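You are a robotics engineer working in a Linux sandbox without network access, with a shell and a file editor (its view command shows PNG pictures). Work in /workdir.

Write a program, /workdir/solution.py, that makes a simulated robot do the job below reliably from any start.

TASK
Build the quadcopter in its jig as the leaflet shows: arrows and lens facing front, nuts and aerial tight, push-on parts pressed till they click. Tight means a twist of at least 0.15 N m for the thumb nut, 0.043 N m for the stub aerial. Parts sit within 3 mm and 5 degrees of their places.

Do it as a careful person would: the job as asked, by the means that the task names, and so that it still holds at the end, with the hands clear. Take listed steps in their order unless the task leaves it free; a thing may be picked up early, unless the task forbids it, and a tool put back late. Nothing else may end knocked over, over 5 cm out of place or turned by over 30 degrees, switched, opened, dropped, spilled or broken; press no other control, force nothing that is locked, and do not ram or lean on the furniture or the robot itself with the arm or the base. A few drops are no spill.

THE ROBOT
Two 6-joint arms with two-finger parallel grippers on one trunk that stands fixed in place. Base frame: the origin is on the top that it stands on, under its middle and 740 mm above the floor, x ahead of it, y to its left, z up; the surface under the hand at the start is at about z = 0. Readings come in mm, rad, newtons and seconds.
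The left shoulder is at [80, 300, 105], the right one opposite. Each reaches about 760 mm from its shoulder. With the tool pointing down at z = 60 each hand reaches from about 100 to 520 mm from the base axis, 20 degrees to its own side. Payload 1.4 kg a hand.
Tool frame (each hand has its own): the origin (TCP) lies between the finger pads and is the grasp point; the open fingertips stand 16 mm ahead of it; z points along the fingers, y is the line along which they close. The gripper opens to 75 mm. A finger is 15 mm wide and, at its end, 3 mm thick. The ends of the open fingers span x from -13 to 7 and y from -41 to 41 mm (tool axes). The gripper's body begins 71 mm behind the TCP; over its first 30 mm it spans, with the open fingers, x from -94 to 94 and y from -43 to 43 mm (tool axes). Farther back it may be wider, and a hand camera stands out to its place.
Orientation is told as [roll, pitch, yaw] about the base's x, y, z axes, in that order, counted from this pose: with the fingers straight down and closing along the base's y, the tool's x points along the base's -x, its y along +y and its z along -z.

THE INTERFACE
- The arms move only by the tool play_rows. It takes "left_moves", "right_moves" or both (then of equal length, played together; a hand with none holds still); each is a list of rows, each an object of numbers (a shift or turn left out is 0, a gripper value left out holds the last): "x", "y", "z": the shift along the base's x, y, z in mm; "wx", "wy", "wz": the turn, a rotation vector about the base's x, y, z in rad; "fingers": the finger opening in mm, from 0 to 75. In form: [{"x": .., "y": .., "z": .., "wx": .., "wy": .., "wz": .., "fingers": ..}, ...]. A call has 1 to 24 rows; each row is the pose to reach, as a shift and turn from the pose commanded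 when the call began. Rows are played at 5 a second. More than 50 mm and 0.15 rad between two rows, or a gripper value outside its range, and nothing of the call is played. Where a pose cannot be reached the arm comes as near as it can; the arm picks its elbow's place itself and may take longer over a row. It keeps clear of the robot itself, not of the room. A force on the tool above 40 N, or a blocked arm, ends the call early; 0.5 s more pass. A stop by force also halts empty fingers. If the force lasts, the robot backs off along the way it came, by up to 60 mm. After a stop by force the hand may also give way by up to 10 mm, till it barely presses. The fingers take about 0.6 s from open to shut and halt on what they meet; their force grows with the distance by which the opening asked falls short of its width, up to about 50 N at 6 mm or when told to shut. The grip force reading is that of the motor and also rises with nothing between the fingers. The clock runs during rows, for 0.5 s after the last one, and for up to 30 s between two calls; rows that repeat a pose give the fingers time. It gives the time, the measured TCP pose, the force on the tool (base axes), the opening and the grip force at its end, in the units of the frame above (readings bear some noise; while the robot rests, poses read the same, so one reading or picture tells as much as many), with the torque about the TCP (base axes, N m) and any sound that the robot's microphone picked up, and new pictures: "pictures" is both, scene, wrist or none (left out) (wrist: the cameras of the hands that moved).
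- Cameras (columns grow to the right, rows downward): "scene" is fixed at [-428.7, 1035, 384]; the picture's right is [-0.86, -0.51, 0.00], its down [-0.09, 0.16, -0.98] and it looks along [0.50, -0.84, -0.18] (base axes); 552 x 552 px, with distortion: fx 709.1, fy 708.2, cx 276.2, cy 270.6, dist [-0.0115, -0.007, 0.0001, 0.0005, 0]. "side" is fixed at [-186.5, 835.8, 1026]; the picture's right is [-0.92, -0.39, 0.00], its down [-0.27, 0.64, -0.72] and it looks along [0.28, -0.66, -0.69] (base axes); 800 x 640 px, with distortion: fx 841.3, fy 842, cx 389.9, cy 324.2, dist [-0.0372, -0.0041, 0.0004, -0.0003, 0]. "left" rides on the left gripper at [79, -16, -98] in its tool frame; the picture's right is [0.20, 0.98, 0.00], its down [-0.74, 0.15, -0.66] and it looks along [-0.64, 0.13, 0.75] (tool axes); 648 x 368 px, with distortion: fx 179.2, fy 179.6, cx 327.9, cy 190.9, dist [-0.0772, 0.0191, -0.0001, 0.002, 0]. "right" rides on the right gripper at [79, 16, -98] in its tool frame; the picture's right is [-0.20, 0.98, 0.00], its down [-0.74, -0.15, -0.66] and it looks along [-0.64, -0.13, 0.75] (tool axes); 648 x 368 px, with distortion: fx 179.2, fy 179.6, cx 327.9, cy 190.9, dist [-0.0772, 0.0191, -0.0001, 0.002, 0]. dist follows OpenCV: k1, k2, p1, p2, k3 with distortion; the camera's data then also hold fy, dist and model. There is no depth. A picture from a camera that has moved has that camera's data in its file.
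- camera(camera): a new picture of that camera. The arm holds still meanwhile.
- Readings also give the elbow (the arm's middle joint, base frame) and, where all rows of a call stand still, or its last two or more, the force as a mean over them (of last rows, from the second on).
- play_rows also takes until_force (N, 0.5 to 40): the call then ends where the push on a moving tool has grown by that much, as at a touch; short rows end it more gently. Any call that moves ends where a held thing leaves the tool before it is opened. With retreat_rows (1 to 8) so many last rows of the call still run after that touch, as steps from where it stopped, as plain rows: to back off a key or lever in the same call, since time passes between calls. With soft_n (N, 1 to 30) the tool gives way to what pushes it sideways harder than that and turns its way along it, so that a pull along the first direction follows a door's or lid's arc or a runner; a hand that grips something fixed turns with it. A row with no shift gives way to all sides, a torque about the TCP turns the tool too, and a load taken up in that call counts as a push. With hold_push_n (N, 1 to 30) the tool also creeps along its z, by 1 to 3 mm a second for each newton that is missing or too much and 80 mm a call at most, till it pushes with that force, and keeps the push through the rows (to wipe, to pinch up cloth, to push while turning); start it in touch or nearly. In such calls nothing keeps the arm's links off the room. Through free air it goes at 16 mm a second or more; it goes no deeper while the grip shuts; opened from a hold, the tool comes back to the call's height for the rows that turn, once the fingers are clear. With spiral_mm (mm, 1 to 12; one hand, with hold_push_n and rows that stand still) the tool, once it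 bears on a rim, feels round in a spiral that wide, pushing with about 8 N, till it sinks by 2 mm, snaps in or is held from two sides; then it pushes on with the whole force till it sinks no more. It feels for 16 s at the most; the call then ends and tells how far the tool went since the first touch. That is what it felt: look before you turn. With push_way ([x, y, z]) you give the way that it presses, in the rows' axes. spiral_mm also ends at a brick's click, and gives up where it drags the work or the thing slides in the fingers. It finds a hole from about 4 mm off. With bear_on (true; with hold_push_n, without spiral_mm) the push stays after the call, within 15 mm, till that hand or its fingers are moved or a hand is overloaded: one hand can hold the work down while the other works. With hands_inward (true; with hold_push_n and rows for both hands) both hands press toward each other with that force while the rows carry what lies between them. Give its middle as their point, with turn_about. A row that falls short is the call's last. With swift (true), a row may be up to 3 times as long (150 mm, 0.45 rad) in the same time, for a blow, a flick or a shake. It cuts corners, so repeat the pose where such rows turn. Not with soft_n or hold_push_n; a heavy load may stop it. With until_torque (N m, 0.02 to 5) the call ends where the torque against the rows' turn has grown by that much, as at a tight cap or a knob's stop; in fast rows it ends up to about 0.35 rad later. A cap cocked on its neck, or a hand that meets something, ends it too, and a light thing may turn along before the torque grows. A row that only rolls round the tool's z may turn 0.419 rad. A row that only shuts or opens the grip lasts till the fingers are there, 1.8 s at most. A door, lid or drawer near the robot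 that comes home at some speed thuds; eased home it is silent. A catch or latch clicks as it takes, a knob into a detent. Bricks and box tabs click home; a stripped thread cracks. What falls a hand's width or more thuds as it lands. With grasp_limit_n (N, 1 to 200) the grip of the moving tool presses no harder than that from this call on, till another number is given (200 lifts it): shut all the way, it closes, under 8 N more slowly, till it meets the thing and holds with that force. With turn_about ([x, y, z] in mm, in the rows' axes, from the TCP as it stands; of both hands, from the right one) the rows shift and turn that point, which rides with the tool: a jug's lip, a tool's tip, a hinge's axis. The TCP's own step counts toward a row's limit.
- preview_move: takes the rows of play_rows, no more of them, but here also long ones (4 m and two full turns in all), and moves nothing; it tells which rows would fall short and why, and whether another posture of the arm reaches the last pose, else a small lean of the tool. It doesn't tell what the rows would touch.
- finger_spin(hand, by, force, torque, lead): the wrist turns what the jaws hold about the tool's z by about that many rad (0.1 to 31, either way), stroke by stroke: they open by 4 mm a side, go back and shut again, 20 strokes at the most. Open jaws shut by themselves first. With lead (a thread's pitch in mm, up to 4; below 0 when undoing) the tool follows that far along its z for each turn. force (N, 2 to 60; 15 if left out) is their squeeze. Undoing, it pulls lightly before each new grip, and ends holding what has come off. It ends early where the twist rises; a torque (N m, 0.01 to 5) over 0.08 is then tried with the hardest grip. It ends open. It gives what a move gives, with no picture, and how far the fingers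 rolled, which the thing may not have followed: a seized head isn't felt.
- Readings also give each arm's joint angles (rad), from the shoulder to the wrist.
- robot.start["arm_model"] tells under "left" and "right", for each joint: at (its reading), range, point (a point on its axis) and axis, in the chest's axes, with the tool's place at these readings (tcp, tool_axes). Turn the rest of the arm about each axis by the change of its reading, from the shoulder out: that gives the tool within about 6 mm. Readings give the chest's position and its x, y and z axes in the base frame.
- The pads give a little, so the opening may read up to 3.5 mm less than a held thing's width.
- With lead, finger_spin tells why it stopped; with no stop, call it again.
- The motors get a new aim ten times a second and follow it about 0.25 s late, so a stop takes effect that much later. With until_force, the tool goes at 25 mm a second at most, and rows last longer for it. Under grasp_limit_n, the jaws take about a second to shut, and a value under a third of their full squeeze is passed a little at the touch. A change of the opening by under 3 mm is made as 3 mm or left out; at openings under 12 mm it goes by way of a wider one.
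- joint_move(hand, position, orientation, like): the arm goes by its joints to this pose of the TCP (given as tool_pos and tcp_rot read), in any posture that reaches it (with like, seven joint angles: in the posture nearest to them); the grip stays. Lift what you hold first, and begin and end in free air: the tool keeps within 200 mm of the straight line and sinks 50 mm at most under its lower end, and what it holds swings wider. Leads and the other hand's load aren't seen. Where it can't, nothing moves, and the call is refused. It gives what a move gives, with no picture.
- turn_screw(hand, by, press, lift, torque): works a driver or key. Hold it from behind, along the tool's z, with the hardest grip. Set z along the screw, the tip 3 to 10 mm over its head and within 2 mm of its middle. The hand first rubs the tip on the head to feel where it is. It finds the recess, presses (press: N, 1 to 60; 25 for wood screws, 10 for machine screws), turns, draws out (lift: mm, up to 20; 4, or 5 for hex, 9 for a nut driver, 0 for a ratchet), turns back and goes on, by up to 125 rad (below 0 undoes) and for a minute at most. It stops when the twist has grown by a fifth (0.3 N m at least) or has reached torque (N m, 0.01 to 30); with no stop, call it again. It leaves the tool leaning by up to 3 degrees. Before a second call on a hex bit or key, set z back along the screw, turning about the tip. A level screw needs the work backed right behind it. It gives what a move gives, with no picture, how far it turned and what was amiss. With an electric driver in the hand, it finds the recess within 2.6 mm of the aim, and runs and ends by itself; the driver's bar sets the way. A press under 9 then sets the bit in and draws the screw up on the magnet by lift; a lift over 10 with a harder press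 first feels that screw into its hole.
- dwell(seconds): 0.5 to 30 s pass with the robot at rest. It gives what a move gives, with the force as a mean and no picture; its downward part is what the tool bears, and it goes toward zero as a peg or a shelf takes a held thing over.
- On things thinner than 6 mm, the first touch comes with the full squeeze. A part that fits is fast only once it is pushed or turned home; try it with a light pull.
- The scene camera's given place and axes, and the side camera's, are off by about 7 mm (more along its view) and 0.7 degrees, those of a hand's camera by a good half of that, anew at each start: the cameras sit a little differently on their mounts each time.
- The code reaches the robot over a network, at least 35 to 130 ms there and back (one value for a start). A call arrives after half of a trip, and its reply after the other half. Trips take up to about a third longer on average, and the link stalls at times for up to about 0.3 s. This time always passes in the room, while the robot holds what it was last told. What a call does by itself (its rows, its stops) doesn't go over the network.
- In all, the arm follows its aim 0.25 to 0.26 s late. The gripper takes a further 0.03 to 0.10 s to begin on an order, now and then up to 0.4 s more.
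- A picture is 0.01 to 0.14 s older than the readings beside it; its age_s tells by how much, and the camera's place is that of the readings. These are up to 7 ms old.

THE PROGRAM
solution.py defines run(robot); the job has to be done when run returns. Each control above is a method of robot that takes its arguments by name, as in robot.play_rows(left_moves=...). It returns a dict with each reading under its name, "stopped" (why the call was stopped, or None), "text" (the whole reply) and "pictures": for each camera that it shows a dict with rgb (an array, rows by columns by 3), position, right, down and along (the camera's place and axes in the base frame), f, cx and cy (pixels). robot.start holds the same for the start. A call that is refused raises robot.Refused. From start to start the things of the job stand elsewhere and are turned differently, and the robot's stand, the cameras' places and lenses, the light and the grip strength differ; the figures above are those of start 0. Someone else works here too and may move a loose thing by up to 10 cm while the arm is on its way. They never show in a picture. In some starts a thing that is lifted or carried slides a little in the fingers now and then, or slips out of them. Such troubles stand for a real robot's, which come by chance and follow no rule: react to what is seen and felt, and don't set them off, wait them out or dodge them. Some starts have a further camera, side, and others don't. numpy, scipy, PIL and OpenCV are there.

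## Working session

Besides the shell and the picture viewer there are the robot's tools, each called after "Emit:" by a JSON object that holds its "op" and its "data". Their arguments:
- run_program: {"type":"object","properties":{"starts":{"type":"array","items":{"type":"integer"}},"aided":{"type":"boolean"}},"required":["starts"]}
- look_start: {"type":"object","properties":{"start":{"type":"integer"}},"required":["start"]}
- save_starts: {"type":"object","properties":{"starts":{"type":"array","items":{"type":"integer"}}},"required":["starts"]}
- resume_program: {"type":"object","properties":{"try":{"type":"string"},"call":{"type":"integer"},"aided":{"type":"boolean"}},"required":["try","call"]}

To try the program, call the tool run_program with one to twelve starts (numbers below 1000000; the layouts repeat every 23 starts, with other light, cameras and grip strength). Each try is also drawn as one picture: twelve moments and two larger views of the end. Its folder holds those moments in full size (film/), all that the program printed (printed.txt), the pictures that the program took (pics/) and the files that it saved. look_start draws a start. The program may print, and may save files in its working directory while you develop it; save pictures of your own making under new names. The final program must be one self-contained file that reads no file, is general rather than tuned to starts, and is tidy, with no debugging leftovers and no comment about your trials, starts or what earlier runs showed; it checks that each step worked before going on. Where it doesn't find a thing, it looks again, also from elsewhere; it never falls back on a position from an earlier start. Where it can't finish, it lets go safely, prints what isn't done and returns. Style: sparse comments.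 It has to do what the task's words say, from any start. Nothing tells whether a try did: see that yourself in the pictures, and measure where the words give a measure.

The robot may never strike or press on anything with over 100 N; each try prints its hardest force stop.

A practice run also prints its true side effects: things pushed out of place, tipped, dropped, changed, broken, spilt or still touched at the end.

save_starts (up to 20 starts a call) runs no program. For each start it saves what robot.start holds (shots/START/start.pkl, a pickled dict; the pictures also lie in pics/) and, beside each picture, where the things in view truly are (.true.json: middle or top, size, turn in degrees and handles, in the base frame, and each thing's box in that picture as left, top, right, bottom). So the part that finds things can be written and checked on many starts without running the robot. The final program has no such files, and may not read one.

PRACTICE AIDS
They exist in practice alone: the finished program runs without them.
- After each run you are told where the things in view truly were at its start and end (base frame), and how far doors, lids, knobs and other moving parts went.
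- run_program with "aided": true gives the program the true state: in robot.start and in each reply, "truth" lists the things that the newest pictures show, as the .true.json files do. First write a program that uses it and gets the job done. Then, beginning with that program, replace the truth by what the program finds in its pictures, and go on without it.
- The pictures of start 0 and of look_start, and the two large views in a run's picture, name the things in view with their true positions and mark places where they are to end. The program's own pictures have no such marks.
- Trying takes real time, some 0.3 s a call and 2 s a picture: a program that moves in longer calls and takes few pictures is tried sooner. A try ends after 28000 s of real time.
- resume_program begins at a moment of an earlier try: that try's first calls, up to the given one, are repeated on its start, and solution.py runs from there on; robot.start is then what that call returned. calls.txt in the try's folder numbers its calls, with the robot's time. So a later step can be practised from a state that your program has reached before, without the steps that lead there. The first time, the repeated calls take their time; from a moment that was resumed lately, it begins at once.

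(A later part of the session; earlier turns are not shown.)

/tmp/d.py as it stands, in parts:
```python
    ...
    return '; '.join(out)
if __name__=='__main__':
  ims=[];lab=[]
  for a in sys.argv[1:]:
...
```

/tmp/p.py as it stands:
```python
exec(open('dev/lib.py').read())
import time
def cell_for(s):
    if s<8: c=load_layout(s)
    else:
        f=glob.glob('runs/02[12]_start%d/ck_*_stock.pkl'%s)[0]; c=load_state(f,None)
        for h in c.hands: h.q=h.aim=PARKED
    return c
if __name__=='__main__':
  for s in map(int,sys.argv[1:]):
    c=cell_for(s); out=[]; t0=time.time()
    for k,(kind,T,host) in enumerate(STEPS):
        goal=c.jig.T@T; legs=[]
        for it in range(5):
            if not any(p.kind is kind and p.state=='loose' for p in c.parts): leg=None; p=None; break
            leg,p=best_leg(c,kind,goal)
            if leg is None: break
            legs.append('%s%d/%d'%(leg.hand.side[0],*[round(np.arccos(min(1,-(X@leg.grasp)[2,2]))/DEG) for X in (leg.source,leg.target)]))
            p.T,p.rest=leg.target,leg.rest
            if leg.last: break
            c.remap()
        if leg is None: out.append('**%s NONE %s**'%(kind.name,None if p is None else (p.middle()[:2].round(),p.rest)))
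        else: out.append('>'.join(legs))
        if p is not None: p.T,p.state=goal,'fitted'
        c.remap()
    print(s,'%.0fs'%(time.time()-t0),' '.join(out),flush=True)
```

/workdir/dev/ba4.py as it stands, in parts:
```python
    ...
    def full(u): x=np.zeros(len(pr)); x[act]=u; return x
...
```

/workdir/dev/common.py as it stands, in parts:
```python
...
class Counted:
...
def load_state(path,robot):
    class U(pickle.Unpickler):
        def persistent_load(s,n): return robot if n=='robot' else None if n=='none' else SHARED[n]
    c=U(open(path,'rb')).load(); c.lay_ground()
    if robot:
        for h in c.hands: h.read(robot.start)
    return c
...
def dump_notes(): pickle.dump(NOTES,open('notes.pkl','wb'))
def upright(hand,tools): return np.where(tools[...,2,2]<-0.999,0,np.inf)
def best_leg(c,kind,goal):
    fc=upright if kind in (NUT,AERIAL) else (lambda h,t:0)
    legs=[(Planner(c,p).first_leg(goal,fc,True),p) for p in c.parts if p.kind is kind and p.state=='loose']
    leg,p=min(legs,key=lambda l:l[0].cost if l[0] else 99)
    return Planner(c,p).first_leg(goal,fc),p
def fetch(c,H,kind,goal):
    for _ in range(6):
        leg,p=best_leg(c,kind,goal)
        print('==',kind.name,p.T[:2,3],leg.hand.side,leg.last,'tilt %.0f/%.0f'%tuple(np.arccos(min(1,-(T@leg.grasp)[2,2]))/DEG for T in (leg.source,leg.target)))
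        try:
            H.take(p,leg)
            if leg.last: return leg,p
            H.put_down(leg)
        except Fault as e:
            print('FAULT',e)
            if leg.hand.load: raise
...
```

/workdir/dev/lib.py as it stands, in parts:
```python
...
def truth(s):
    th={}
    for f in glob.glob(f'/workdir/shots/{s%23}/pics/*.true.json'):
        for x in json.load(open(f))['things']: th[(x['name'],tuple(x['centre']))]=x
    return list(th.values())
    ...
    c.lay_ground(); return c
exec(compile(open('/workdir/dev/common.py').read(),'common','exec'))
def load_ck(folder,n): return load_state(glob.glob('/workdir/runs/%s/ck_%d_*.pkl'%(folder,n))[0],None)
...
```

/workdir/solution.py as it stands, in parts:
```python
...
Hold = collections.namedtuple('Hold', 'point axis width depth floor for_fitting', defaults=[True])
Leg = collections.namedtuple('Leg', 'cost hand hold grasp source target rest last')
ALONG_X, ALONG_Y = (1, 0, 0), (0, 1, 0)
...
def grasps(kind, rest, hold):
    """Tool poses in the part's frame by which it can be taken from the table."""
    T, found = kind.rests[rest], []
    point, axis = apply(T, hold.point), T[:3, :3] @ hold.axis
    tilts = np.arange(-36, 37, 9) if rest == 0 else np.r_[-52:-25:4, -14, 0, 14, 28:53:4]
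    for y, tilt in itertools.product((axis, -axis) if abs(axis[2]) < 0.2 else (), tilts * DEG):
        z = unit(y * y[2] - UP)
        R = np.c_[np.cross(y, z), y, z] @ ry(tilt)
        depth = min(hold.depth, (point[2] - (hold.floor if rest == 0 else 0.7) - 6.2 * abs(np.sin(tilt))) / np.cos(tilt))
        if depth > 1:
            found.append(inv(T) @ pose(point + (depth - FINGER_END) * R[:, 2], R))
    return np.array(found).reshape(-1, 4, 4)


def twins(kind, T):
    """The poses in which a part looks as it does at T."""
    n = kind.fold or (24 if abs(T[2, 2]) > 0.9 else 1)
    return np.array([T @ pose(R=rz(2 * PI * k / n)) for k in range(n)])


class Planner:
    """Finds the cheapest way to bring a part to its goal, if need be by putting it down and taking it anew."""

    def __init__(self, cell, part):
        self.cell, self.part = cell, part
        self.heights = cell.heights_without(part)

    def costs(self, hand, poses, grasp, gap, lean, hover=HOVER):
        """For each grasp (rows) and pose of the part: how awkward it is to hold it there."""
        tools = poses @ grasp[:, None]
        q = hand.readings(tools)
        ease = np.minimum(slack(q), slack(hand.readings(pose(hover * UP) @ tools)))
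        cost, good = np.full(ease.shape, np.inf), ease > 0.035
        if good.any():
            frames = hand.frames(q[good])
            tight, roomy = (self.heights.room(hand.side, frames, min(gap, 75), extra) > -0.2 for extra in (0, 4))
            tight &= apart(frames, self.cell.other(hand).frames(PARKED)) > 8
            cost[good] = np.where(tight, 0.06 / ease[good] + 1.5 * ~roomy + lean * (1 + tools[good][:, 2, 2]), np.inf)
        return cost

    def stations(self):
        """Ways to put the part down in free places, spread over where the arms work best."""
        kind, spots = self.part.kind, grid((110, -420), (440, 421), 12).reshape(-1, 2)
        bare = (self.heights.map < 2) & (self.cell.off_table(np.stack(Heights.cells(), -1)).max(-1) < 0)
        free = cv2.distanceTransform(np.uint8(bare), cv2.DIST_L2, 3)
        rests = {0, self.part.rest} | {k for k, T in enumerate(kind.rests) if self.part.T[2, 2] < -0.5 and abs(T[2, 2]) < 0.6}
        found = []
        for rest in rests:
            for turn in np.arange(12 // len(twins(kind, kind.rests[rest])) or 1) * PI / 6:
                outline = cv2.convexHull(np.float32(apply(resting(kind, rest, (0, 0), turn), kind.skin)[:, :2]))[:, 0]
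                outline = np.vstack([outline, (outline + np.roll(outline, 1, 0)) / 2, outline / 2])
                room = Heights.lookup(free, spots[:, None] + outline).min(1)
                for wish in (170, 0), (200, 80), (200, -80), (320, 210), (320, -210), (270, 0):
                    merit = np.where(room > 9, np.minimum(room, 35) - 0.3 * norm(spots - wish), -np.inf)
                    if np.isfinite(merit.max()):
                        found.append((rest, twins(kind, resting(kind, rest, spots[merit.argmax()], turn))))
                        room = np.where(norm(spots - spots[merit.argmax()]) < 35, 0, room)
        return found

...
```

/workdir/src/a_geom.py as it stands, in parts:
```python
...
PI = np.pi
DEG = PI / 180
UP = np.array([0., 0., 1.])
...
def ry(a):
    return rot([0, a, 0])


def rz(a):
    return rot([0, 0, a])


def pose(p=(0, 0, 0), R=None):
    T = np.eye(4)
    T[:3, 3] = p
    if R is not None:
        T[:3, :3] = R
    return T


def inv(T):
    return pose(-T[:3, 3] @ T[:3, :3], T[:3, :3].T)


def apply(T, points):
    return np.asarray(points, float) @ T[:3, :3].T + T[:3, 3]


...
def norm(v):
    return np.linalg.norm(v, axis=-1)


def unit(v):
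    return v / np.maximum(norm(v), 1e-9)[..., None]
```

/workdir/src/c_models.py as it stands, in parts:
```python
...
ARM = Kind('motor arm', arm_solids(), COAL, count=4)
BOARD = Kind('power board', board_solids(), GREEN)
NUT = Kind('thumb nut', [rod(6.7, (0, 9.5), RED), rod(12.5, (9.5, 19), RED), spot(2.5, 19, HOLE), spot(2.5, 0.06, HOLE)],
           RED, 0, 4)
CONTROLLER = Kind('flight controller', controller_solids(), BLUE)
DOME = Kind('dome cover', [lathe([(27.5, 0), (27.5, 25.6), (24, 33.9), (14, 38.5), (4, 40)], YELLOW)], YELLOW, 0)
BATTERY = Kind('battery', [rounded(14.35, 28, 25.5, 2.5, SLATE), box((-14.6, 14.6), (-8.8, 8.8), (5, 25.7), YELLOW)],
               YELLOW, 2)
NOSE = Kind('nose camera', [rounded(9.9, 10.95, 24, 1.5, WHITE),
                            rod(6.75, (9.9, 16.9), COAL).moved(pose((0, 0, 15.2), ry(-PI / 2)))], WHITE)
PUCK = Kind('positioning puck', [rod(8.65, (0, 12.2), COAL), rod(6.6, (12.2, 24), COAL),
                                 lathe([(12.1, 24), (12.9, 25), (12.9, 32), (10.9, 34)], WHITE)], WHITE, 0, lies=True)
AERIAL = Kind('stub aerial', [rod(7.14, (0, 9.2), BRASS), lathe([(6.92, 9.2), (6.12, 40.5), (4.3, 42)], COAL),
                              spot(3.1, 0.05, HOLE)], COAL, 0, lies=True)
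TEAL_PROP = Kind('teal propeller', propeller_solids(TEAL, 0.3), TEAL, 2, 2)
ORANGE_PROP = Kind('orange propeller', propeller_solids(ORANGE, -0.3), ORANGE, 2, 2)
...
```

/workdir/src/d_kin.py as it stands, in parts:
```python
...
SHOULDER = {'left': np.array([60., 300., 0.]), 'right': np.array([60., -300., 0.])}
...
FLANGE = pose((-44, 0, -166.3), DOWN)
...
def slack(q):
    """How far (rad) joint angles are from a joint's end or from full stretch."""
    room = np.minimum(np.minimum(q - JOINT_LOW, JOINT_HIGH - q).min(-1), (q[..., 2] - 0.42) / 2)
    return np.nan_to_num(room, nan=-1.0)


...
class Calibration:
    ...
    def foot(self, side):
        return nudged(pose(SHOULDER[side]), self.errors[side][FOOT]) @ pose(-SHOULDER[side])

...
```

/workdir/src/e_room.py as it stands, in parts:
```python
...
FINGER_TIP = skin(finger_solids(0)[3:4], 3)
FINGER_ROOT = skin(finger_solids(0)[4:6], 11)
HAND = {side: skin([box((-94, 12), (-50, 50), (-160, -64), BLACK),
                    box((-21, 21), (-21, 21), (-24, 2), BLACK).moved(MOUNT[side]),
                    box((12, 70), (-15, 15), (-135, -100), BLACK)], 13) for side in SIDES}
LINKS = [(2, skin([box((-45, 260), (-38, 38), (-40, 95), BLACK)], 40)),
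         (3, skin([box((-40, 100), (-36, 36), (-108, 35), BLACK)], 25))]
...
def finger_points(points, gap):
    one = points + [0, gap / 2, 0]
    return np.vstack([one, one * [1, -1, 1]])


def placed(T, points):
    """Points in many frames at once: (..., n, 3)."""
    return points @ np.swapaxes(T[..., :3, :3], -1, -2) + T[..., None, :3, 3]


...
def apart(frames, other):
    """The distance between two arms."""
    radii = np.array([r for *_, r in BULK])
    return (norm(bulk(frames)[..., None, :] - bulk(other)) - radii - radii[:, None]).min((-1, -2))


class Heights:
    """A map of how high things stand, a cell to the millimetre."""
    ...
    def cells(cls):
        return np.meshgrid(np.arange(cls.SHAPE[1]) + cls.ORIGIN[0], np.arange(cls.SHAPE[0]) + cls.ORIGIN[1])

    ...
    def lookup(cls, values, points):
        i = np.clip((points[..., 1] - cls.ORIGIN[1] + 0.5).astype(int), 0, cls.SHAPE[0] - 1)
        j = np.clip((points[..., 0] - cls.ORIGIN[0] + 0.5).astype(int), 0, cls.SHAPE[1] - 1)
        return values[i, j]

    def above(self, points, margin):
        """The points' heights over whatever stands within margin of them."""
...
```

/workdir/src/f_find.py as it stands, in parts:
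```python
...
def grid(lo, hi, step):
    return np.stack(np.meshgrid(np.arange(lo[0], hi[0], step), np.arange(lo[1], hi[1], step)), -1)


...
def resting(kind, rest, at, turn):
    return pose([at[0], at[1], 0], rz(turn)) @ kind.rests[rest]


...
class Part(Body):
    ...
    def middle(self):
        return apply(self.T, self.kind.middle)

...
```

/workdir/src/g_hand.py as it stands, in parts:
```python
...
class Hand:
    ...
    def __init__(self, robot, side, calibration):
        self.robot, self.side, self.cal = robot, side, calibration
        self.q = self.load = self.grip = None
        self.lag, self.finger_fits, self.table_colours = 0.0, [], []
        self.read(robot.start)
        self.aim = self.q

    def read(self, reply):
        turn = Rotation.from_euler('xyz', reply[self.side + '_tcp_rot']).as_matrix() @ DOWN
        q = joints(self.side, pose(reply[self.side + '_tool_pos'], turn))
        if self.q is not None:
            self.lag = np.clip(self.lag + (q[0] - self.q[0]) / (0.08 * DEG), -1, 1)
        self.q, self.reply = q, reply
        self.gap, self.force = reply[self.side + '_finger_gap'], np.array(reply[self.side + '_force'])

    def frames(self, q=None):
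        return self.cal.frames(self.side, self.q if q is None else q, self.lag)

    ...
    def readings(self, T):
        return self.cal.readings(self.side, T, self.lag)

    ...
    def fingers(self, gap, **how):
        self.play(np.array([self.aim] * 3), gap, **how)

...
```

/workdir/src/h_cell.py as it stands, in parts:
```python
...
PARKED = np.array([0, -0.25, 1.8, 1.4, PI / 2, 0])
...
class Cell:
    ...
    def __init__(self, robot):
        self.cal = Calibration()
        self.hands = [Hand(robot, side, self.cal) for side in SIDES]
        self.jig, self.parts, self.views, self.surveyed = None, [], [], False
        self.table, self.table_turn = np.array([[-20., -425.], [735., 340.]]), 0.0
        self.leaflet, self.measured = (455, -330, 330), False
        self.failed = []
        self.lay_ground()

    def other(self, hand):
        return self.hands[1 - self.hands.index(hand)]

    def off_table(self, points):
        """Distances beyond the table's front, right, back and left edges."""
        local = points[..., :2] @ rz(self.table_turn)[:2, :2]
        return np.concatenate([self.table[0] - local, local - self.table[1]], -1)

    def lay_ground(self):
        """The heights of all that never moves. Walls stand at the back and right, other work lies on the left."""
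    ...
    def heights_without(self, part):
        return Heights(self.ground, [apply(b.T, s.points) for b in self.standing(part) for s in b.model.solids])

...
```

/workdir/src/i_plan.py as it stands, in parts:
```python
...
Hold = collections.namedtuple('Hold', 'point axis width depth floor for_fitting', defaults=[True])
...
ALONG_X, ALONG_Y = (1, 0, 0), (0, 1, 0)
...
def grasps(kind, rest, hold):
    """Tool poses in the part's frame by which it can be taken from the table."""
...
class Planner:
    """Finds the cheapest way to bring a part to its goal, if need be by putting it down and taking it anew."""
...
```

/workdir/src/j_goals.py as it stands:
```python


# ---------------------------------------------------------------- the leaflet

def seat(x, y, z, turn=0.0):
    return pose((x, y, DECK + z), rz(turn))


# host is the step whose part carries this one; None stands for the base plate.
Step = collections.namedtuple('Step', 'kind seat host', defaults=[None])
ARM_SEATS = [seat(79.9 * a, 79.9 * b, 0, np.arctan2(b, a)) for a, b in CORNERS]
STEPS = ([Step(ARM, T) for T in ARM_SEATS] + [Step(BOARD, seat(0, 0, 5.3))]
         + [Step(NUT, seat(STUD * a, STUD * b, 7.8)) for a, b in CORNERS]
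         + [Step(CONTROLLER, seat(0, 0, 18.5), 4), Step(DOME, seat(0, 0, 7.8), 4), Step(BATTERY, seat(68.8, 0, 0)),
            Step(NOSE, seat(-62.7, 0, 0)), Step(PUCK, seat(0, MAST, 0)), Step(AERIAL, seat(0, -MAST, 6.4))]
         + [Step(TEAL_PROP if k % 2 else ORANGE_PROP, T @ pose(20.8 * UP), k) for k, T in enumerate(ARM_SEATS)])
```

View /workdir/pics/a.png

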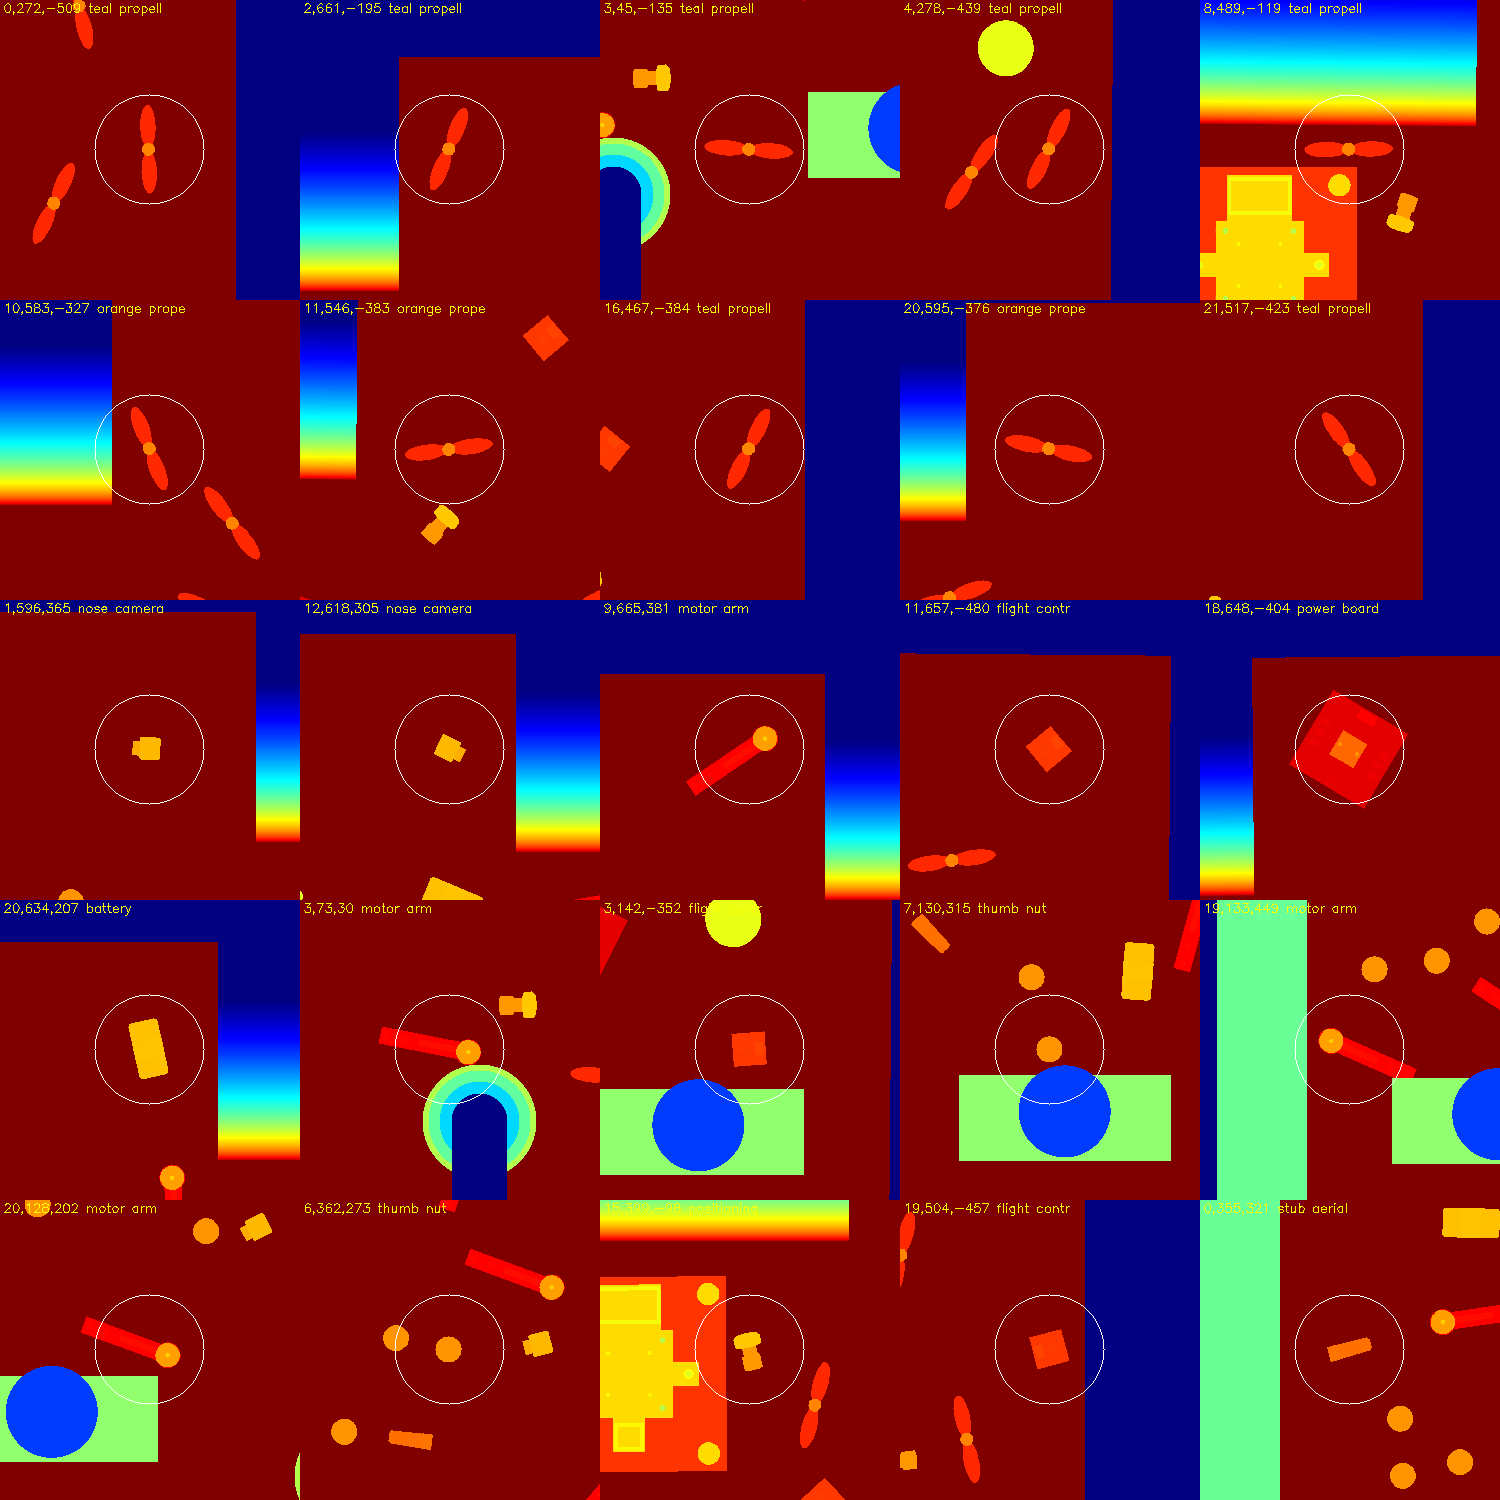

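```bash
cd /workdir; cat > /tmp/a.py <<'E'
exec(open('/tmp/d.py').read().replace("if __name__=='__main__':\n  ims","if 0:\n  ims"))
c=cell_for(0); p=[p for p in c.parts if p.kind is AERIAL][0]; P=Planner(c,p); h=c.hands[0]
print(AERIAL.rests[1].round(2))
for zz in (32,36):
  hold=Hold((0,0,zz),ALONG_Y,12.7,9,10); g=grasps(AERIAL,1,hold)
  for rest in (1,0):
    poses=np.array([resting(AERIAL,rest,(x,y),t) for x,y in ((200,80),(200,-80),(270,0),(320,210)) for t in np.arange(12)*PI/6])
    flat=Heights(np.zeros_like(c.ground))
    for G in g[:len(g)//2].tolist()+g[len(g)//2:].tolist():
        G=np.array(G); tools=poses@G; t=np.arccos(-tools[0,2,2])/DEG; t0=np.arccos(-(AERIAL.rests[1]@G)[2,2])/DEG; camlow=(AERIAL.rests[1]@G)[2,0]<0
        if not camlow or t0<35 or G[2,2]>0: continue
        q=h.readings(tools); ok=slack(q)>0.035; fr=h.frames(q[ok]); tool=fr[:,-1]@FLANGE; H=flat; gap=26
        if not ok.any(): print(zz,rest,round(t0),round(t),'noIK'); continue
        r=np.stack([H.above(placed(tool,finger_points(FINGER_TIP,gap)),2).min(-1),H.above(placed(tool,finger_points(FINGER_ROOT,gap)),6).min(-1)-3,H.above(placed(tool,HAND[h.side]),6).min(-1)-3]+[H.above(placed(fr[:,k],pts),6).min(-1)-10 for k,pts in LINKS],1)
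        print(zz,rest,round(t0),round(t),ok.sum(),(r.min(1)>-0.2).sum(),r[r.min(1).argmax()].round(1))
E
python /tmp/a.py
```

```text
[[-0.03 -0.   -1.   20.23]
 [ 0.    1.   -0.    0.  ]
 [ 1.    0.   -0.03  7.49]
 [ 0.    0.    0.    1.  ]]
32 1 52 52 23 0 [  0.7  14.4 -14.2  97.5  89.5]
32 1 48 48 23 0 [  0.7  15.8  -3.7 109.3  97. ]
32 1 44 44 23 23 [  0.7  17.2   5.6 145.2 104.2]
32 1 40 40 25 25 [  0.7  18.5  14.9 148.7 103.9]
32 1 36 36 26 26 [  0.7  19.6  24.2 152.9 110.6]
32 0 52 40 20 20 [ 27.2  12.4  28.9 103.1  46.7]
32 0 48 44 18 18 [26.8  4.7 20.2 94.6 33.2]
32 0 44 48 17 0 [26.4 -2.9 11.5 82.9 18.9]
32 0 40 52 16 0 [ 26.  -10.3   2.9  72.5   6. ]
32 0 36 56 16 0 [ 23.5 -17.5  -5.5  58.   -9.8]
36 1 52 52 22 0 [  0.7  14.4 -14.2  96.3  89.5]
36 1 48 48 23 0 [  0.7  15.8  -3.7 108.2  97. ]
36 1 44 44 23 23 [  0.7  17.2   5.6 145.  102.9]
36 1 40 40 25 25 [  0.7  18.5  14.9 148.4 103. ]
36 1 36 36 26 26 [  0.7  19.6  24.2 152.7 109.8]
36 0 52 40 19 19 [ 31.4  16.6  33.1 110.9  52.6]
36 0 48 44 18 18 [30.9  8.8 24.3 98.  37.3]
36 0 44 48 17 17 [30.5  1.2 15.6 86.3 23. ]
36 0 40 52 16 0 [30.1 -6.2  7.  75.8 10.1]
36 0 36 56 15 0 [ 27.6 -13.4  -1.4  67.2  -3.3]
```

```bash
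cd /workdir; cp src/i_plan.py /tmp/i_plan_old.py; cat > src/i_plan.py <<'E'


# ---------------------------------------------------------------- planning grasps

# The fingers close along axis on point, reach depth past it and stay floor above the table. A hold with a
# penalty only serves for carrying.
Hold = collections.namedtuple('Hold', 'point axis width depth floor penalty round', defaults=[0, False])
Leg = collections.namedtuple('Leg', 'cost hand hold grasp source target rest last')
ALONG_X, ALONG_Y, ALONG_Z = (1, 0, 0), (0, 1, 0), (0, 0, 1)
HOLDS = {ARM: [Hold((x, 0, 4.2), ALONG_Y, 16.2, 4, 0.3, 0.3 * (x != -70)) for x in (-70, -83, -50, -28)]
         + [Hold((0, 0, 15), ALONG_Y, 23.4, 8, 5.5, 0.1, True)],
         BOARD: [Hold((0, 0, 10.5), axis, 27, 7, 4) for axis in (ALONG_X, ALONG_Y)],
         NUT: [Hold((0, 0, 14.3), ALONG_Y, 25, 7, 5, 0, True)],
         CONTROLLER: [Hold((0, 0, 6.5), axis, 32, 6, 1.2) for axis in (ALONG_X, ALONG_Y)],
         DOME: [Hold((0, 0, 20), ALONG_Y, 55, 10, 8, 0, True)],
         BATTERY: [Hold((0, 0, 18), ALONG_X, 29, 7, 10), Hold((0, 0, 18), ALONG_Y, 56, 7, 10)]
         + [Hold((0, y, 18), ALONG_X, 29, 7, 4, 0.3) for y in (-18, 18)],
         NOSE: [Hold((0, 0, 15), ALONG_Y, 21.9, 7, 7.5), Hold((-3.5, 0, 16), ALONG_X, 27, 7, 4, 0.3)],
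         PUCK: [Hold((0, 0, 28.5), ALONG_Y, 25.8, 7, 10, 0, True), Hold((0, 0, 7), ALONG_Y, 17.3, 6, 3, 0.3),
                Hold((0, 0, 17), ALONG_Z, 35, 6, 3, 0.5)],
         AERIAL: [Hold((0, 0, 36), ALONG_Y, 12.7, 11, 10, 0, True), Hold((0, 0, 18), ALONG_Y, 13.5, 6, 3, 0.3)],
         TEAL_PROP: [Hold((0, 0, 10), ALONG_Y, 12, 6, 4), Hold((0, 0, 11.5), ALONG_Y, 12, 4, 7.2, 0.3, True)]}
HOLDS[ORANGE_PROP] = HOLDS[TEAL_PROP]
SCREWED = (NUT, AERIAL)
HOVER, FINGER_END, REGRASP_COST = 22, 15.8, 4


def opening(hold, taking):
    return min(hold.width + (14 if taking and not hold.penalty else 9), 75)


@functools.cache
def holds(kind, rest, rough):
    """The proper holds, or the rough ones, which may also be askew."""
    if not rough:
        return [hold for hold in HOLDS[kind] if not hold.penalty]
    R, found = kind.rests[rest][:3, :3], []
    for hold in HOLDS[kind]:
        any_way = hold.round and abs(R[2, 2]) > 0.9
        turns = (0,) if any_way and not kind.fold else range(0, 180, 15) if any_way else (0, -14, 14, -28, 28)
        for turn, cant in itertools.product(np.array(turns) * DEG, (0, -0.25, 0.25)):
            axis, askew = rz(turn) @ R @ hold.axis, 0 if any_way else abs(turn)
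            found.append(hold._replace(axis=tuple(unit(axis + cant * UP) @ R), round=any_way, floor=min(hold.floor, 7.2),
                                       width=hold.width / np.cos(askew) + 14 * np.tan(askew) + 12 * abs(cant),
                                       penalty=0.1 + hold.penalty + 4 * askew + 8 * abs(cant)))
    return found


@functools.lru_cache(4)
def alone(kind, rest):
    return Heights(None, [apply(kind.rests[rest], s.points) for s in kind.model.solids])


@functools.cache
def grasps(kind, rest, hold):
    """Tool poses in the part's frame by which it can be taken from the table."""
    T, found = kind.rests[rest], []
    point, axis = apply(T, hold.point), T[:3, :3] @ hold.axis
    tilts = np.arange(-54, 55, 6) if hold.penalty else np.arange(-36, 37, 9) if rest == 0 else np.r_[-48:-31:2, -14, 0, 14, 32:49:2]
    for y, tilt in itertools.product((axis, -axis) if abs(axis[2]) < 0.3 else (), tilts * DEG):
        z = unit(y * y[2] - UP)
        R = np.c_[np.cross(y, z), y, z] @ ry(tilt)
        spare = point[2] - (hold.floor if rest == 0 else 0.7) - 6.2 * abs(np.sin(tilt)) - abs(y[2]) * opening(hold, True) / 2
        depth = min(hold.depth, spare / -R[2, 2])
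        tool = pose(point + (depth - FINGER_END) * R[:, 2], R)
        body = np.vstack([finger_points(FINGER_ROOT, hold.width + 2), finger_points(FINGER_TIP, hold.width + 5), *HAND.values()])
        if depth > 1 and alone(kind, rest).above(apply(tool, body), 0).min() > -0.5:
            found.append(inv(T) @ tool)
    return np.array(found).reshape(-1, 4, 4)


def twins(kind, T):
    """The poses in which a part looks as it does at T."""
    n = kind.fold or (24 if abs(T[2, 2]) > 0.9 else 1)
    return np.array([T @ pose(R=rz(2 * PI * k / n)) for k in range(n)])


class Planner:
    """Finds the cheapest way to bring a part to its goal, if need be by putting it down and taking it anew.

    places are the poses in which a leg can end, first those at the goal, and to_go what is left to pay from each.
    """

    def __init__(self, cell, part, goal):
        self.cell, self.part, self.kind = cell, part, part.kind
        self.heights = cell.heights_without(part)
        self.places = twins(self.kind, goal)
        self.ends = len(self.places)
        self.rests, self.to_go = np.zeros(self.ends, int), np.zeros(self.ends)

    def costs(self, hand, poses, grasp, gap, lean, hover=HOVER):
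        """For each grasp (rows) and pose of the part: how awkward it is to hold it there."""
        tools = poses @ grasp[:, None]
        q = hand.readings(tools)
        ease = np.minimum(slack(q), slack(hand.readings(pose(hover * UP) @ tools)))
        cost, good = np.full(ease.shape, np.inf), ease > 0.035
        if good.any():
            frames = hand.frames(q[good])
            tight, roomy = (self.heights.room(hand.side, frames, gap, extra) > -0.2 for extra in (0, 4))
            tight &= apart(frames, self.cell.other(hand).frames(PARKED)) > 8
            failures = sum(abs(q[good] - bad).max(1) < 0.2 for bad in hand.failed)
            cost[good] = np.where(tight, 0.06 / ease[good] + 1.5 * ~roomy + lean * (1 + tools[good][:, 2, 2]) + 6 * failures, np.inf)
        return cost

    def onward(self, hand, hold, grasp, rest):
        """The cost of bringing the part, so held, to each of the places."""
        ends, gap = self.places[:self.ends], opening(hold, False)
        fitting = np.full((len(grasp), self.ends), np.inf)
        if rest == 0 and not hold.penalty:
            fitting = self.costs(hand, ends, grasp, gap, 400 if self.kind in SCREWED else 30, ENTRY[self.kind] + 8)
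            if self.kind in SCREWED:
                fitting += 4 * np.isinf(fitting).mean(1, keepdims=True)
        return np.c_[fitting, self.costs(hand, self.places[self.ends:], grasp, gap, 8) + REGRASP_COST]

    def stations(self):
        """Ways to put the part down in free places, spread over where the arms work best."""
        kind, spots = self.kind, grid((110, -420), (440, 421), 12).reshape(-1, 2)
        bare = (self.heights.map < 2) & (self.cell.off_table(np.stack(Heights.cells(), -1)).max(-1) < 0)
        free = cv2.distanceTransform(np.uint8(bare), cv2.DIST_L2, 3)
        rests = {0, self.part.rest} | {k for k, T in enumerate(kind.rests) if self.part.T[2, 2] < -0.5 and abs(T[2, 2]) < 0.6}
        found = []
        for rest in rests:
            for turn in np.arange(12 // len(twins(kind, kind.rests[rest])) or 1) * PI / 6:
                outline = cv2.convexHull(np.float32(apply(resting(kind, rest, (0, 0), turn), kind.skin)[:, :2]))[:, 0]
                outline = np.vstack([outline, (outline + np.roll(outline, 1, 0)) / 2, outline / 2])
                room = Heights.lookup(free, spots[:, None] + outline).min(1)
                for wish in (170, 0), (200, 80), (200, -80), (320, 210), (320, -210), (270, 0), (230, 180), (230, -180):
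                    merit = np.where(room > 9, np.minimum(room, 45) - 0.3 * norm(spots - wish), -np.inf)
                    if np.isfinite(merit.max()):
                        found.append((rest, twins(kind, resting(kind, rest, spots[merit.argmax()], turn))))
                        room = np.where(norm(spots - spots[merit.argmax()]) < 35, 0, room)
        return found

    def add_stations(self):
        found = self.stations()
        owner = np.repeat(range(len(found)), [len(poses) for _, poses in found])
        spots, rests, moves = np.concatenate([poses for _, poses in found]), np.array([r for r, _ in found])[owner], []
        self.places, self.rests = np.r_[self.places, spots], np.r_[self.rests, rests]
        for hand, rest in itertools.product(self.cell.hands, set(rests)):
            for hold in holds(self.kind, rest, False):
                grasp = grasps(self.kind, rest, hold)
                if len(grasp):
                    take = self.costs(hand, spots[rests == rest], grasp, opening(hold, True), 8)
                    moves.append((owner[rests == rest], take, self.onward(hand, hold, grasp, rest)))
        left = np.full(len(found), np.inf)
        for _ in range(4):
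            self.to_go = np.r_[np.zeros(self.ends), left[owner]]
            for owners, take, onward in moves:
                np.minimum.at(left, owners, (take + (onward + self.to_go).min(1)[:, None]).min(0))

    def best_leg(self, rough=False):
        sources, rest, options, legs = twins(self.kind, self.part.T), self.part.rest, [], []
        for hand, hold in itertools.product(self.cell.hands, holds(self.kind, rest, rough)):
            grasp = grasps(self.kind, rest, hold)
            take = self.costs(hand, sources, grasp, opening(hold, True), 8) + hold.penalty
            able = np.isfinite(take).any(1)
            if able.any():
                options.append((take.min(), hand, hold, grasp[able], take[able]))
        for least, hand, hold, grasp, take in sorted(options, key=lambda option: option[0]):
            if not rough or len(legs) < 6:
                total = take.min(1)[:, None] + self.onward(hand, hold, grasp, rest) + self.to_go
                g, k = np.unravel_index(total.argmin(), total.shape)
                if np.isfinite(total[g, k]):
                    legs.append(Leg(total[g, k], hand, hold, grasp[g], sources[take[g].argmin()], self.places[k],
                                    self.rests[k], k < self.ends))
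        return min(legs, key=lambda leg: leg.cost, default=None)

    def first_leg(self):
        leg = self.best_leg()
        if leg is None or leg.cost > REGRASP_COST + 1.5:
            self.add_stations()
            leg = self.best_leg()
        if leg is None or leg.cost > 20:
            leg = min(filter(None, [leg, self.best_leg(rough=True)]), key=lambda leg: leg.cost, default=None)
        return leg

    def way_down(self, leg, grasp):
        """Where best to put the part down, given how it truly lies in the fingers."""
        self.add_stations()
        total = self.onward(leg.hand, leg.hold._replace(penalty=1), grasp[None], 0)[0] + np.minimum(self.to_go, 50)
        k = total.argmin()
        return leg._replace(grasp=grasp, target=self.places[k], rest=self.rests[k], last=False) if np.isfinite(total[k]) else None
E
python - <<'E'
s=open('src/j_goals.py').read()
s+='''# How high over its seat a part first meets what guides it.
ENTRY = {ARM: 20.8, BOARD: 15.5, NUT: 13, CONTROLLER: 5.6, DOME: 20.1, BATTERY: 7.9, NOSE: 5.2, PUCK: 10, AERIAL: 5.8,
         TEAL_PROP: 7, ORANGE_PROP: 7}
'''
open('src/j_goals.py','w').write(s)
s=open('src/g_hand.py').read()
s=s.replace("self.lag, self.finger_fits, self.table_colours = 0.0, [], []","self.lag, self.finger_fits, self.table_colours, self.failed = 0.0, [], [], []")
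open('src/g_hand.py','w').write(s)
s=open('src/h_cell.py').read()
s=s.replace("        self.failed = []\n","")
open('src/h_cell.py','w').write(s)
s=open('dev/common.py').read()
a=s.index('def upright(');b=s.index('def fetch(')
s=s[:a]+'''def best_leg(c,kind,goal):
    plans=[Planner(c,p,goal) for p in c.parts if p.kind is kind and p.state=='loose']
    for P in sorted(plans,key=lambda P:getattr(P.best_leg(),'cost',99)):
        leg=P.first_leg()
        if leg: break
    return leg,P.part
'''+s[b:]
s=s.replace("c=U(open(path,'rb')).load(); c.lay_ground()","c=U(open(path,'rb')).load(); c.lay_ground()\n    for h in c.hands: h.__dict__.setdefault('failed',[])")
open('dev/common.py','w').write(s)
E
sed -i "s/legs.append('%s%d\/%d'%(leg.hand.side\[0\],/legs.append('%s%d\/%d'%(leg.hand.side[0]+('~%.1f~'%leg.hold.penalty if leg.hold.penalty else ''),/" /tmp/p.py
(python /tmp/p.py 0 1 2 3 4 5 6 7 8 9 10 11 > /tmp/pa.txt 2>&1 & python /tmp/p.py 12 13 14 15 16 17 18 19 20 21 22 > /tmp/pb.txt 2>&1; wait); cat /tmp/pa.txt /tmp/pb.txt | sed 's/array//g; s/np.int64//g; s/ [lr][0-9]*\/[0-9]*\( \|$\)/ . /g; s/ [lr][0-9]*\/[0-9]*\( \|$\)/ . /g; s/ [lr]0\/0>[lr]0\/0/ :/g'
```

```text
0 21s l0/0>r9/9 . . l~0.2~0/0>r0/0 . . : : . . . . . r0/0>l40/40>l0/0 l0/0>r46/46>r0/0 . . . r~0.4~0/0>r0/0
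1 13s . . . . . . . . . : r27/27>l0/0 l36/36>l0/0 l~0.4~24/24>l9/9 r40/40>l0/0 . : . r27/27>r0/0 r27/27>l0/0
2 9s . . . . . . . . . . . . l0/0>l9/9 r0/0>l42/38>l0/0 . : . . **teal propeller NONE (([ 661., -195.]), 0)**
3 21s . . l~0.2~0/0>l0/0 r~1.4~12/12>r0/0 . . . . . **flight controller NONE (([ 142., -352.]), 0)** . . . r0/0>l40/40>l0/0 l~0.4~18/18>r46/46>r0/0 . . l27/27>l0/0 r~0.4~0/0>l0/0
4 14s . . . l9/9>r0/0 . . : . . . . . **nose camera NONE None** r0/0>l40/40>l0/0 : : . . r~0.4~12/12>l0/0
5 18s . . . l~0.2~0/0>r0/0 . . : : . . . : . r0/0>l40/40>l0/0 r46/46>r0/0 . . . . 
6 12s . . . . . . . . . . . . . r40/40>l0/0 l0/0>r46/46>r0/0 : . . . 
7 13s . . . l9/9>l0/0 . . . . l~2.1~23/23>l0/0 . . . l27/27>r9/9 l40/40>l0/0 l14/14>r46/46>r0/0 r18/18>l0/0 . r9/9>l0/0 . 
8 13s . . . . . . : . . . . . . r0/0>l40/40>l0/0 l46/46>r0/0 . . . **teal propeller NONE (([ 489., -119.]), 0)**
9 11s . . . l~0.2~42/42>l0/0 . . . . . . r36/36>l9/9 . . r0/0>l40/40>l0/0 . : . . . 
10 16s . . : . . : : : . . . l9/9>r9/9 . r40/40>r0/0 : . . r~2.4~14/14>r0/0 . 
11 20s . . l27/27>r0/0 . . : : : . r~2.1~42/42>r0/0 . l0/0>r9/9 . r0/0>l40/40>r0/0 l~4.4~15/15>l46/46>r0/0 . . r~0.4~12/12>r0/0 . 
12 11s . . . l18/18>l0/0 . . . . . . : . l~2.4~30/30>l9/9 r0/0>l40/40>l0/0 . . . . . 
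13 15s . . : l18/18>r0/0 . l9/9>r0/0 : l9/9>r0/0 . r9/9>r0/0 . : . r32/48>r0/0 : . . . . 
14 13s . . l~0.2~0/0>l0/0 l~0.2~12/12>l0/0 r18/18>l9/9 . . . . . . . . r0/0>l40/40>l0/0 . : . . . 
15 15s . l~0.2~0/0>r0/0 l~0.2~0/0>l0/0 l~0.2~0/0>l0/0 . . . . . . . . . l~0.4~6/6>l40/40>l0/0 . : . . . 
16 13s . . . . . . . . l9/9>l0/0 . . . . r34/46>l0/0 l46/46>l0/0 . r0/0>l18/18 . r~0.4~30/30>l0/0
17 15s . . : l9/9>r0/0 . : : : . r27/27>r0/0 . . . r40/40>r0/0 : . . . . 
18 24s . . . . r~1.1~36/36>r0/0 : : : . . . : l9/9>r9/9 r14/14>r42/38>r0/0 l0/0>r46/46>r0/0 . . r27/27>r0/0 . 
19 8s . . . l~0.2~12/12>l0/0 . . . . . **flight controller NONE (([ 504., -457.]), 0)** . . . r38/42>l0/0 . . . . . 
20 16s l~0.2~0/0>r9/9 . . : : . : : . . . l~1.1~30/30>r9/9 . r34/46>l0/0 : . . r~0.4~24/24>r0/0 . 
21 11s . . . l9/9>l0/0 . . : . . . . . . r34/46>l0/0 : r18/18>l0/0 . . r~0.4~12/12>l0/0
22 16s . . l18/18>r0/0 r~0.2~0/0>r0/0 **power board NONE None** . : : . . . . . r0/0>l40/40>r0/0 : . . . . 
```

```bash
cd /workdir; cat > /tmp/d2.py <<'E'
exec(open('/tmp/p.py').read().split("if __name__")[0])
def why(c,p):
    P=Planner(c,p,c.jig.T); out=[]
    for h in c.hands:
      for hold in holds(p.kind,p.rest,True):
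        g=grasps(p.kind,p.rest,hold)
        if not len(g): continue
        tools=(twins(p.kind,p.T)@g[:,None]).reshape(-1,4,4); q=h.readings(tools); ease=np.minimum(slack(q),slack(h.readings(pose(HOVER*UP)@tools))); ok=ease>0.035
        if not ok.any(): continue
        fr=h.frames(q[ok]); tool=fr[:,-1]@FLANGE; gap=opening(hold,True); H=P.heights
        def depth(pts,m,sub):
            r=[H.above(pts,k).min(-1)-sub>-0.2 for k in (m,m-2,0)]; return np.select(r,[0,1,2],3)
        r=np.stack([depth(placed(tool,finger_points(FINGER_TIP,gap)),2,0),depth(placed(tool,finger_points(FINGER_ROOT,gap)),6,3),depth(placed(tool,HAND[h.side]),6,3)]+[depth(placed(fr[:,k],pts),6,10) for k,pts in LINKS],1)
        k=r.sum(1).argmin(); out.append((r[k].sum(),'%s pen%.1f ik%d %s tilt%d q%s'%(h.side[0],hold.penalty,ok.sum(),r[k],np.arccos(min(1,-tool[k,2,2]))/DEG,q[ok][k])))
    return '\n   '.join(o for _,o in sorted(out)[:4])
for a in sys.argv[1:]:
    s,x,y=map(int,a.split(',')); c=cell_for(s); p=min(c.parts,key=lambda p:norm(p.middle()[:2]-[x,y])); print(s,p.kind.name,p.middle().round(),'table',c.table.round().tolist(),np.round(c.leaflet),'\n  ',why(c,p))
    print('   truth',[(t['name'],t['centre'],t['yaw']) for t in truth(s) if norm(np.array(t['centre'][:2])-[x,y])<50])
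E
python /tmp/d2.py 2,661,-195 3,142,-352 8,489,-119 19,504,-457 7,130,315 11,657,-480; grep -h "truly" -r runs/022_start19/printed.txt | head -2
```

```text
2 teal propeller [ 661. -195.    7.] table [[-20, -434], [742, 522]] [ 522 -142  286] 
   r pen2.1 ik6 [0 2 3 0 0] tilt48 q[0.17 0.83 1.27 0.24 1.62 0.11]
   r pen1.1 ik4 [0 3 3 0 1] tilt48 q[0.22 0.86 1.21 0.31 1.83 0.31]
   r pen0.1 ik4 [0 3 3 0 3] tilt48 q[0.26 0.93 1.05 0.47 2.03 0.53]
   r pen1.1 ik2 [0 3 3 0 3] tilt48 q[0.3  1.1  0.72 0.78 2.2  0.79]
   truth []
3 flight controller [ 142. -352.    4.] table [[-20, -482], [678, 474]] [ 470 -190  238] 
   r pen0.1 ik18 [0 0 3 0 0] tilt5 q[-0.44 -0.65  2.67  0.97  1.54 -0.53]
   r pen1.1 ik16 [0 0 3 0 0] tilt5 q[-0.49 -0.64  2.67  0.95  1.56 -0.33]
   r pen1.1 ik19 [0 0 3 0 0] tilt6 q[-0.22 -0.42  2.61  0.99  1.64 -0.56]
   r pen2.1 ik13 [0 0 3 0 0] tilt0 q[-0.52 -0.49  2.62  0.95  1.59 -0.12]
   truth [('flight controller', [154.0, -351.0, 5.0], -179.0)]
8 teal propeller [ 489. -119.    7.] table [[-20, -534], [726, 422]] [ 518 -238  186] 
   r pen0.1 ik36 [0 0 0 0 0] tilt35 q[ 0.25  0.69  1.33  0.91  0.95 -1.28]
   r pen0.4 ik10 [0 0 0 0 0] tilt29 q[ 0.32  0.55  1.54  0.61  1.22 -0.67]
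   r pen0.4 ik10 [0 0 0 0 0] tilt29 q[0.44 0.5  1.62 0.5  1.77 0.38]
   r pen0.4 ik10 [0 0 0 0 0] tilt29 q[0.47 0.54 1.55 0.6  1.9  0.65]
   truth []
19 flight controller [ 504. -457.    4.] table [[-20, -482], [694, 470]] [ 486 -190  234] 
   r pen1.1 ik15 [0 2 0 0 0] tilt42 q[-0.17  0.75  1.29  1.01  2.26  1.34]
   r pen0.1 ik11 [0 0 3 0 0] tilt18 q[-0.17  0.67  1.46  0.95  1.82 -2.01]
   r pen2.1 ik16 [0 0 3 0 0] tilt0 q[-0.26  0.89  0.99  1.33  1.54 -1.59]
   r pen1.1 ik8 [0 3 3 0 0] tilt48 q[-0.18  0.49  1.82  0.3   2.16  0.7 ]
   truth [('flight controller', [495.0, -459.0, 5.0], 15.0)]
7 thumb nut [130. 315.  12.] table [[-20, -486], [738, 474]] [ 530 -194  234] 
   l pen2.1 ik379 [0 0 0 0 0] tilt22 q[ 0.35 -0.16  2.51  1.14  1.51 -0.52]
   l pen2.1 ik379 [0 0 0 0 0] tilt22 q[ 0.35 -0.16  2.51  1.14  1.51 -0.52]
   l pen0.1 ik430 [0 0 3 0 0] tilt0 q[ 0.15 -0.65  2.67  1.08  1.59  0.12]
   r pen0.1 ik20 [3 3 3 0 0] tilt48 q[ 1.4   0.85  1.21  0.27  1.42 -0.08]
   truth [('thumb nut', [135.0, 313.0, 10.0], -103.0)]
11 flight controller [ 657. -480.    4.] table [[-20, -586], [746, 370]] [ 522 -282  142] 
   r pen2.1 ik2 [0 0 0 0 0] tilt42 q[-0.37  1.1   0.7   0.73  1.2  -0.39]
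   r pen2.1 ik2 [0 0 1 0 0] tilt42 q[-0.27  0.98  0.94  0.53  1.64  0.14]
   r pen0.1 ik1 [0 0 3 0 0] tilt48 q[-0.18  1.01  0.91  0.55  2.06  0.56]
   r pen1.1 ik2 [0 0 3 0 0] tilt48 q[-0.22  0.92  1.11  0.36  1.87  0.33]
   truth [('flight controller', [649.0, -477.0, 5.0], -141.0)]
```

```bash
cd /workdir; cat > /tmp/d3.py <<'E'
exec(open('/tmp/p.py').read().split("if __name__")[0])
s,x,y=map(int,sys.argv[1].split(',')); c=cell_for(s); p=min(c.parts,key=lambda p:norm(p.middle()[:2]-[x,y]))
P=Planner(c,p,c.jig.T); H=P.heights; h=c.hands[int(sys.argv[2])]; print(apply(c.cal.foot(h.side),SHOULDER[h.side]))
solid=H.map>100; dist=cv2.distanceTransform(np.uint8(solid),cv2.DIST_L2,3)
out=[]
for hold in holds(p.kind,p.rest,True):
    g=grasps(p.kind,p.rest,hold)
    if not len(g): continue
    tools=(twins(p.kind,p.T)@g[:,None]).reshape(-1,4,4); q=h.readings(tools); ease=np.minimum(slack(q),slack(h.readings(pose(HOVER*UP)@tools)))
    for T,qq,e in zip(tools,q,ease):
        if e<0.0: continue
        gap=opening(hold,True); pts=apply(T,np.vstack([finger_points(FINGER_ROOT,gap),HAND[h.side]]))
        bad=H.above(pts,6)<3; d=Heights.lookup(dist,pts[bad])
        out.append((bad.sum(),'pen%.1f tilt %d ease %.2f q%s deep %.0f at %s'%(hold.penalty,np.arccos(min(1,-T[2,2]))/DEG,e,qq,d.max(initial=0),apply(inv(T),pts[bad]).mean(0).round() if bad.any() else '')+' world %s'%(pts[bad].mean(0).round() if bad.any() else '')))
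for n,o in sorted(out)[:8]: print(n,o)
E
python /tmp/d3.py 3,142,-352 1;  python /tmp/d3.py 2,661,-195 1
```

```text
[  66.2  -300.9    -4.38]
20 pen2.1 tilt 12 ease 0.42 q[-0.06 -0.35  2.6   1.    1.7  -0.63] deep 0 at [ 29.  24. -90.] world [ 123. -335.  112.]
21 pen1.1 tilt 12 ease 0.43 q[-0.88 -0.26  2.54  1.    1.52  0.35] deep 0 at [-10. -45. -60.] world [ 108. -389.   75.]
24 pen1.1 tilt 6 ease 0.44 q[-0.22 -0.42  2.61  0.99  1.64 -0.56] deep 11 at [  75.   35. -109.] world [  72. -338.  134.]
26 pen0.1 tilt 12 ease 0.43 q[-0.99 -0.31  2.57  1.    1.5   0.48] deep 0 at [ -6. -42. -41.] world [ 102. -371.   56.]
26 pen0.1 tilt 6 ease 0.44 q[-0.93 -0.43  2.61  0.99  1.54  0.55] deep 0 at [ -6. -42. -41.] world [ 102. -366.   57.]
26 pen2.1 tilt 18 ease 0.41 q[ 0.   -0.23  2.56  1.02  1.75 -0.55] deep 2 at [  3.   1. -79.] world [ 163. -337.   94.]
28 pen1.1 tilt 6 ease 0.45 q[-0.84 -0.39  2.59  0.98  1.55  0.39] deep 3 at [ 26. -32. -68.] world [ 106. -345.   88.]
28 pen2.1 tilt 6 ease 0.42 q[-0.13 -0.47  2.63  1.    1.65 -0.71] deep 2 at [ 23.  47. -80.] world [ 106. -319.   99.]
[  55.79 -298.95    0.01]
41 pen2.1 tilt 48 ease 0.40 q[0.17 0.83 1.27 0.24 1.62 0.11] deep 1 at [-39.  41. -77.] world [ 615. -159.  100.]
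41 pen2.1 tilt 48 ease 0.40 q[0.17 0.83 1.27 0.24 1.62 0.11] deep 1 at [-39.  41. -77.] world [ 615. -159.  100.]
48 pen2.1 tilt 42 ease 0.28 q[0.17 0.92 1.05 0.48 1.61 0.11] deep 2 at [-66.  48. -78.] world [ 643. -149.  122.]
48 pen2.1 tilt 42 ease 0.28 q[0.17 0.92 1.05 0.48 1.61 0.11] deep 2 at [-66.  48. -78.] world [ 643. -149.  122.]
63 pen2.1 tilt 36 ease 0.10 q[0.17 1.06 0.73 0.77 1.6  0.12] deep 4 at [-60.  48. -82.] world [ 648. -148.  122.]
63 pen2.1 tilt 36 ease 0.10 q[0.17 1.06 0.73 0.77 1.6  0.12] deep 4 at [-60.  48. -82.] world [ 648. -148.  122.]
84 pen1.1 tilt 36 ease 0.03 q[0.2  1.11 0.63 0.84 1.76 0.34] deep 11 at [-30.  48. -90.] world [ 631. -143.  111.]
84 pen1.1 tilt 36 ease 0.03 q[0.2  1.11 0.63 0.84 1.76 0.34] deep 11 at [-30.  48. -90.] world [ 631. -143.  111.]
```

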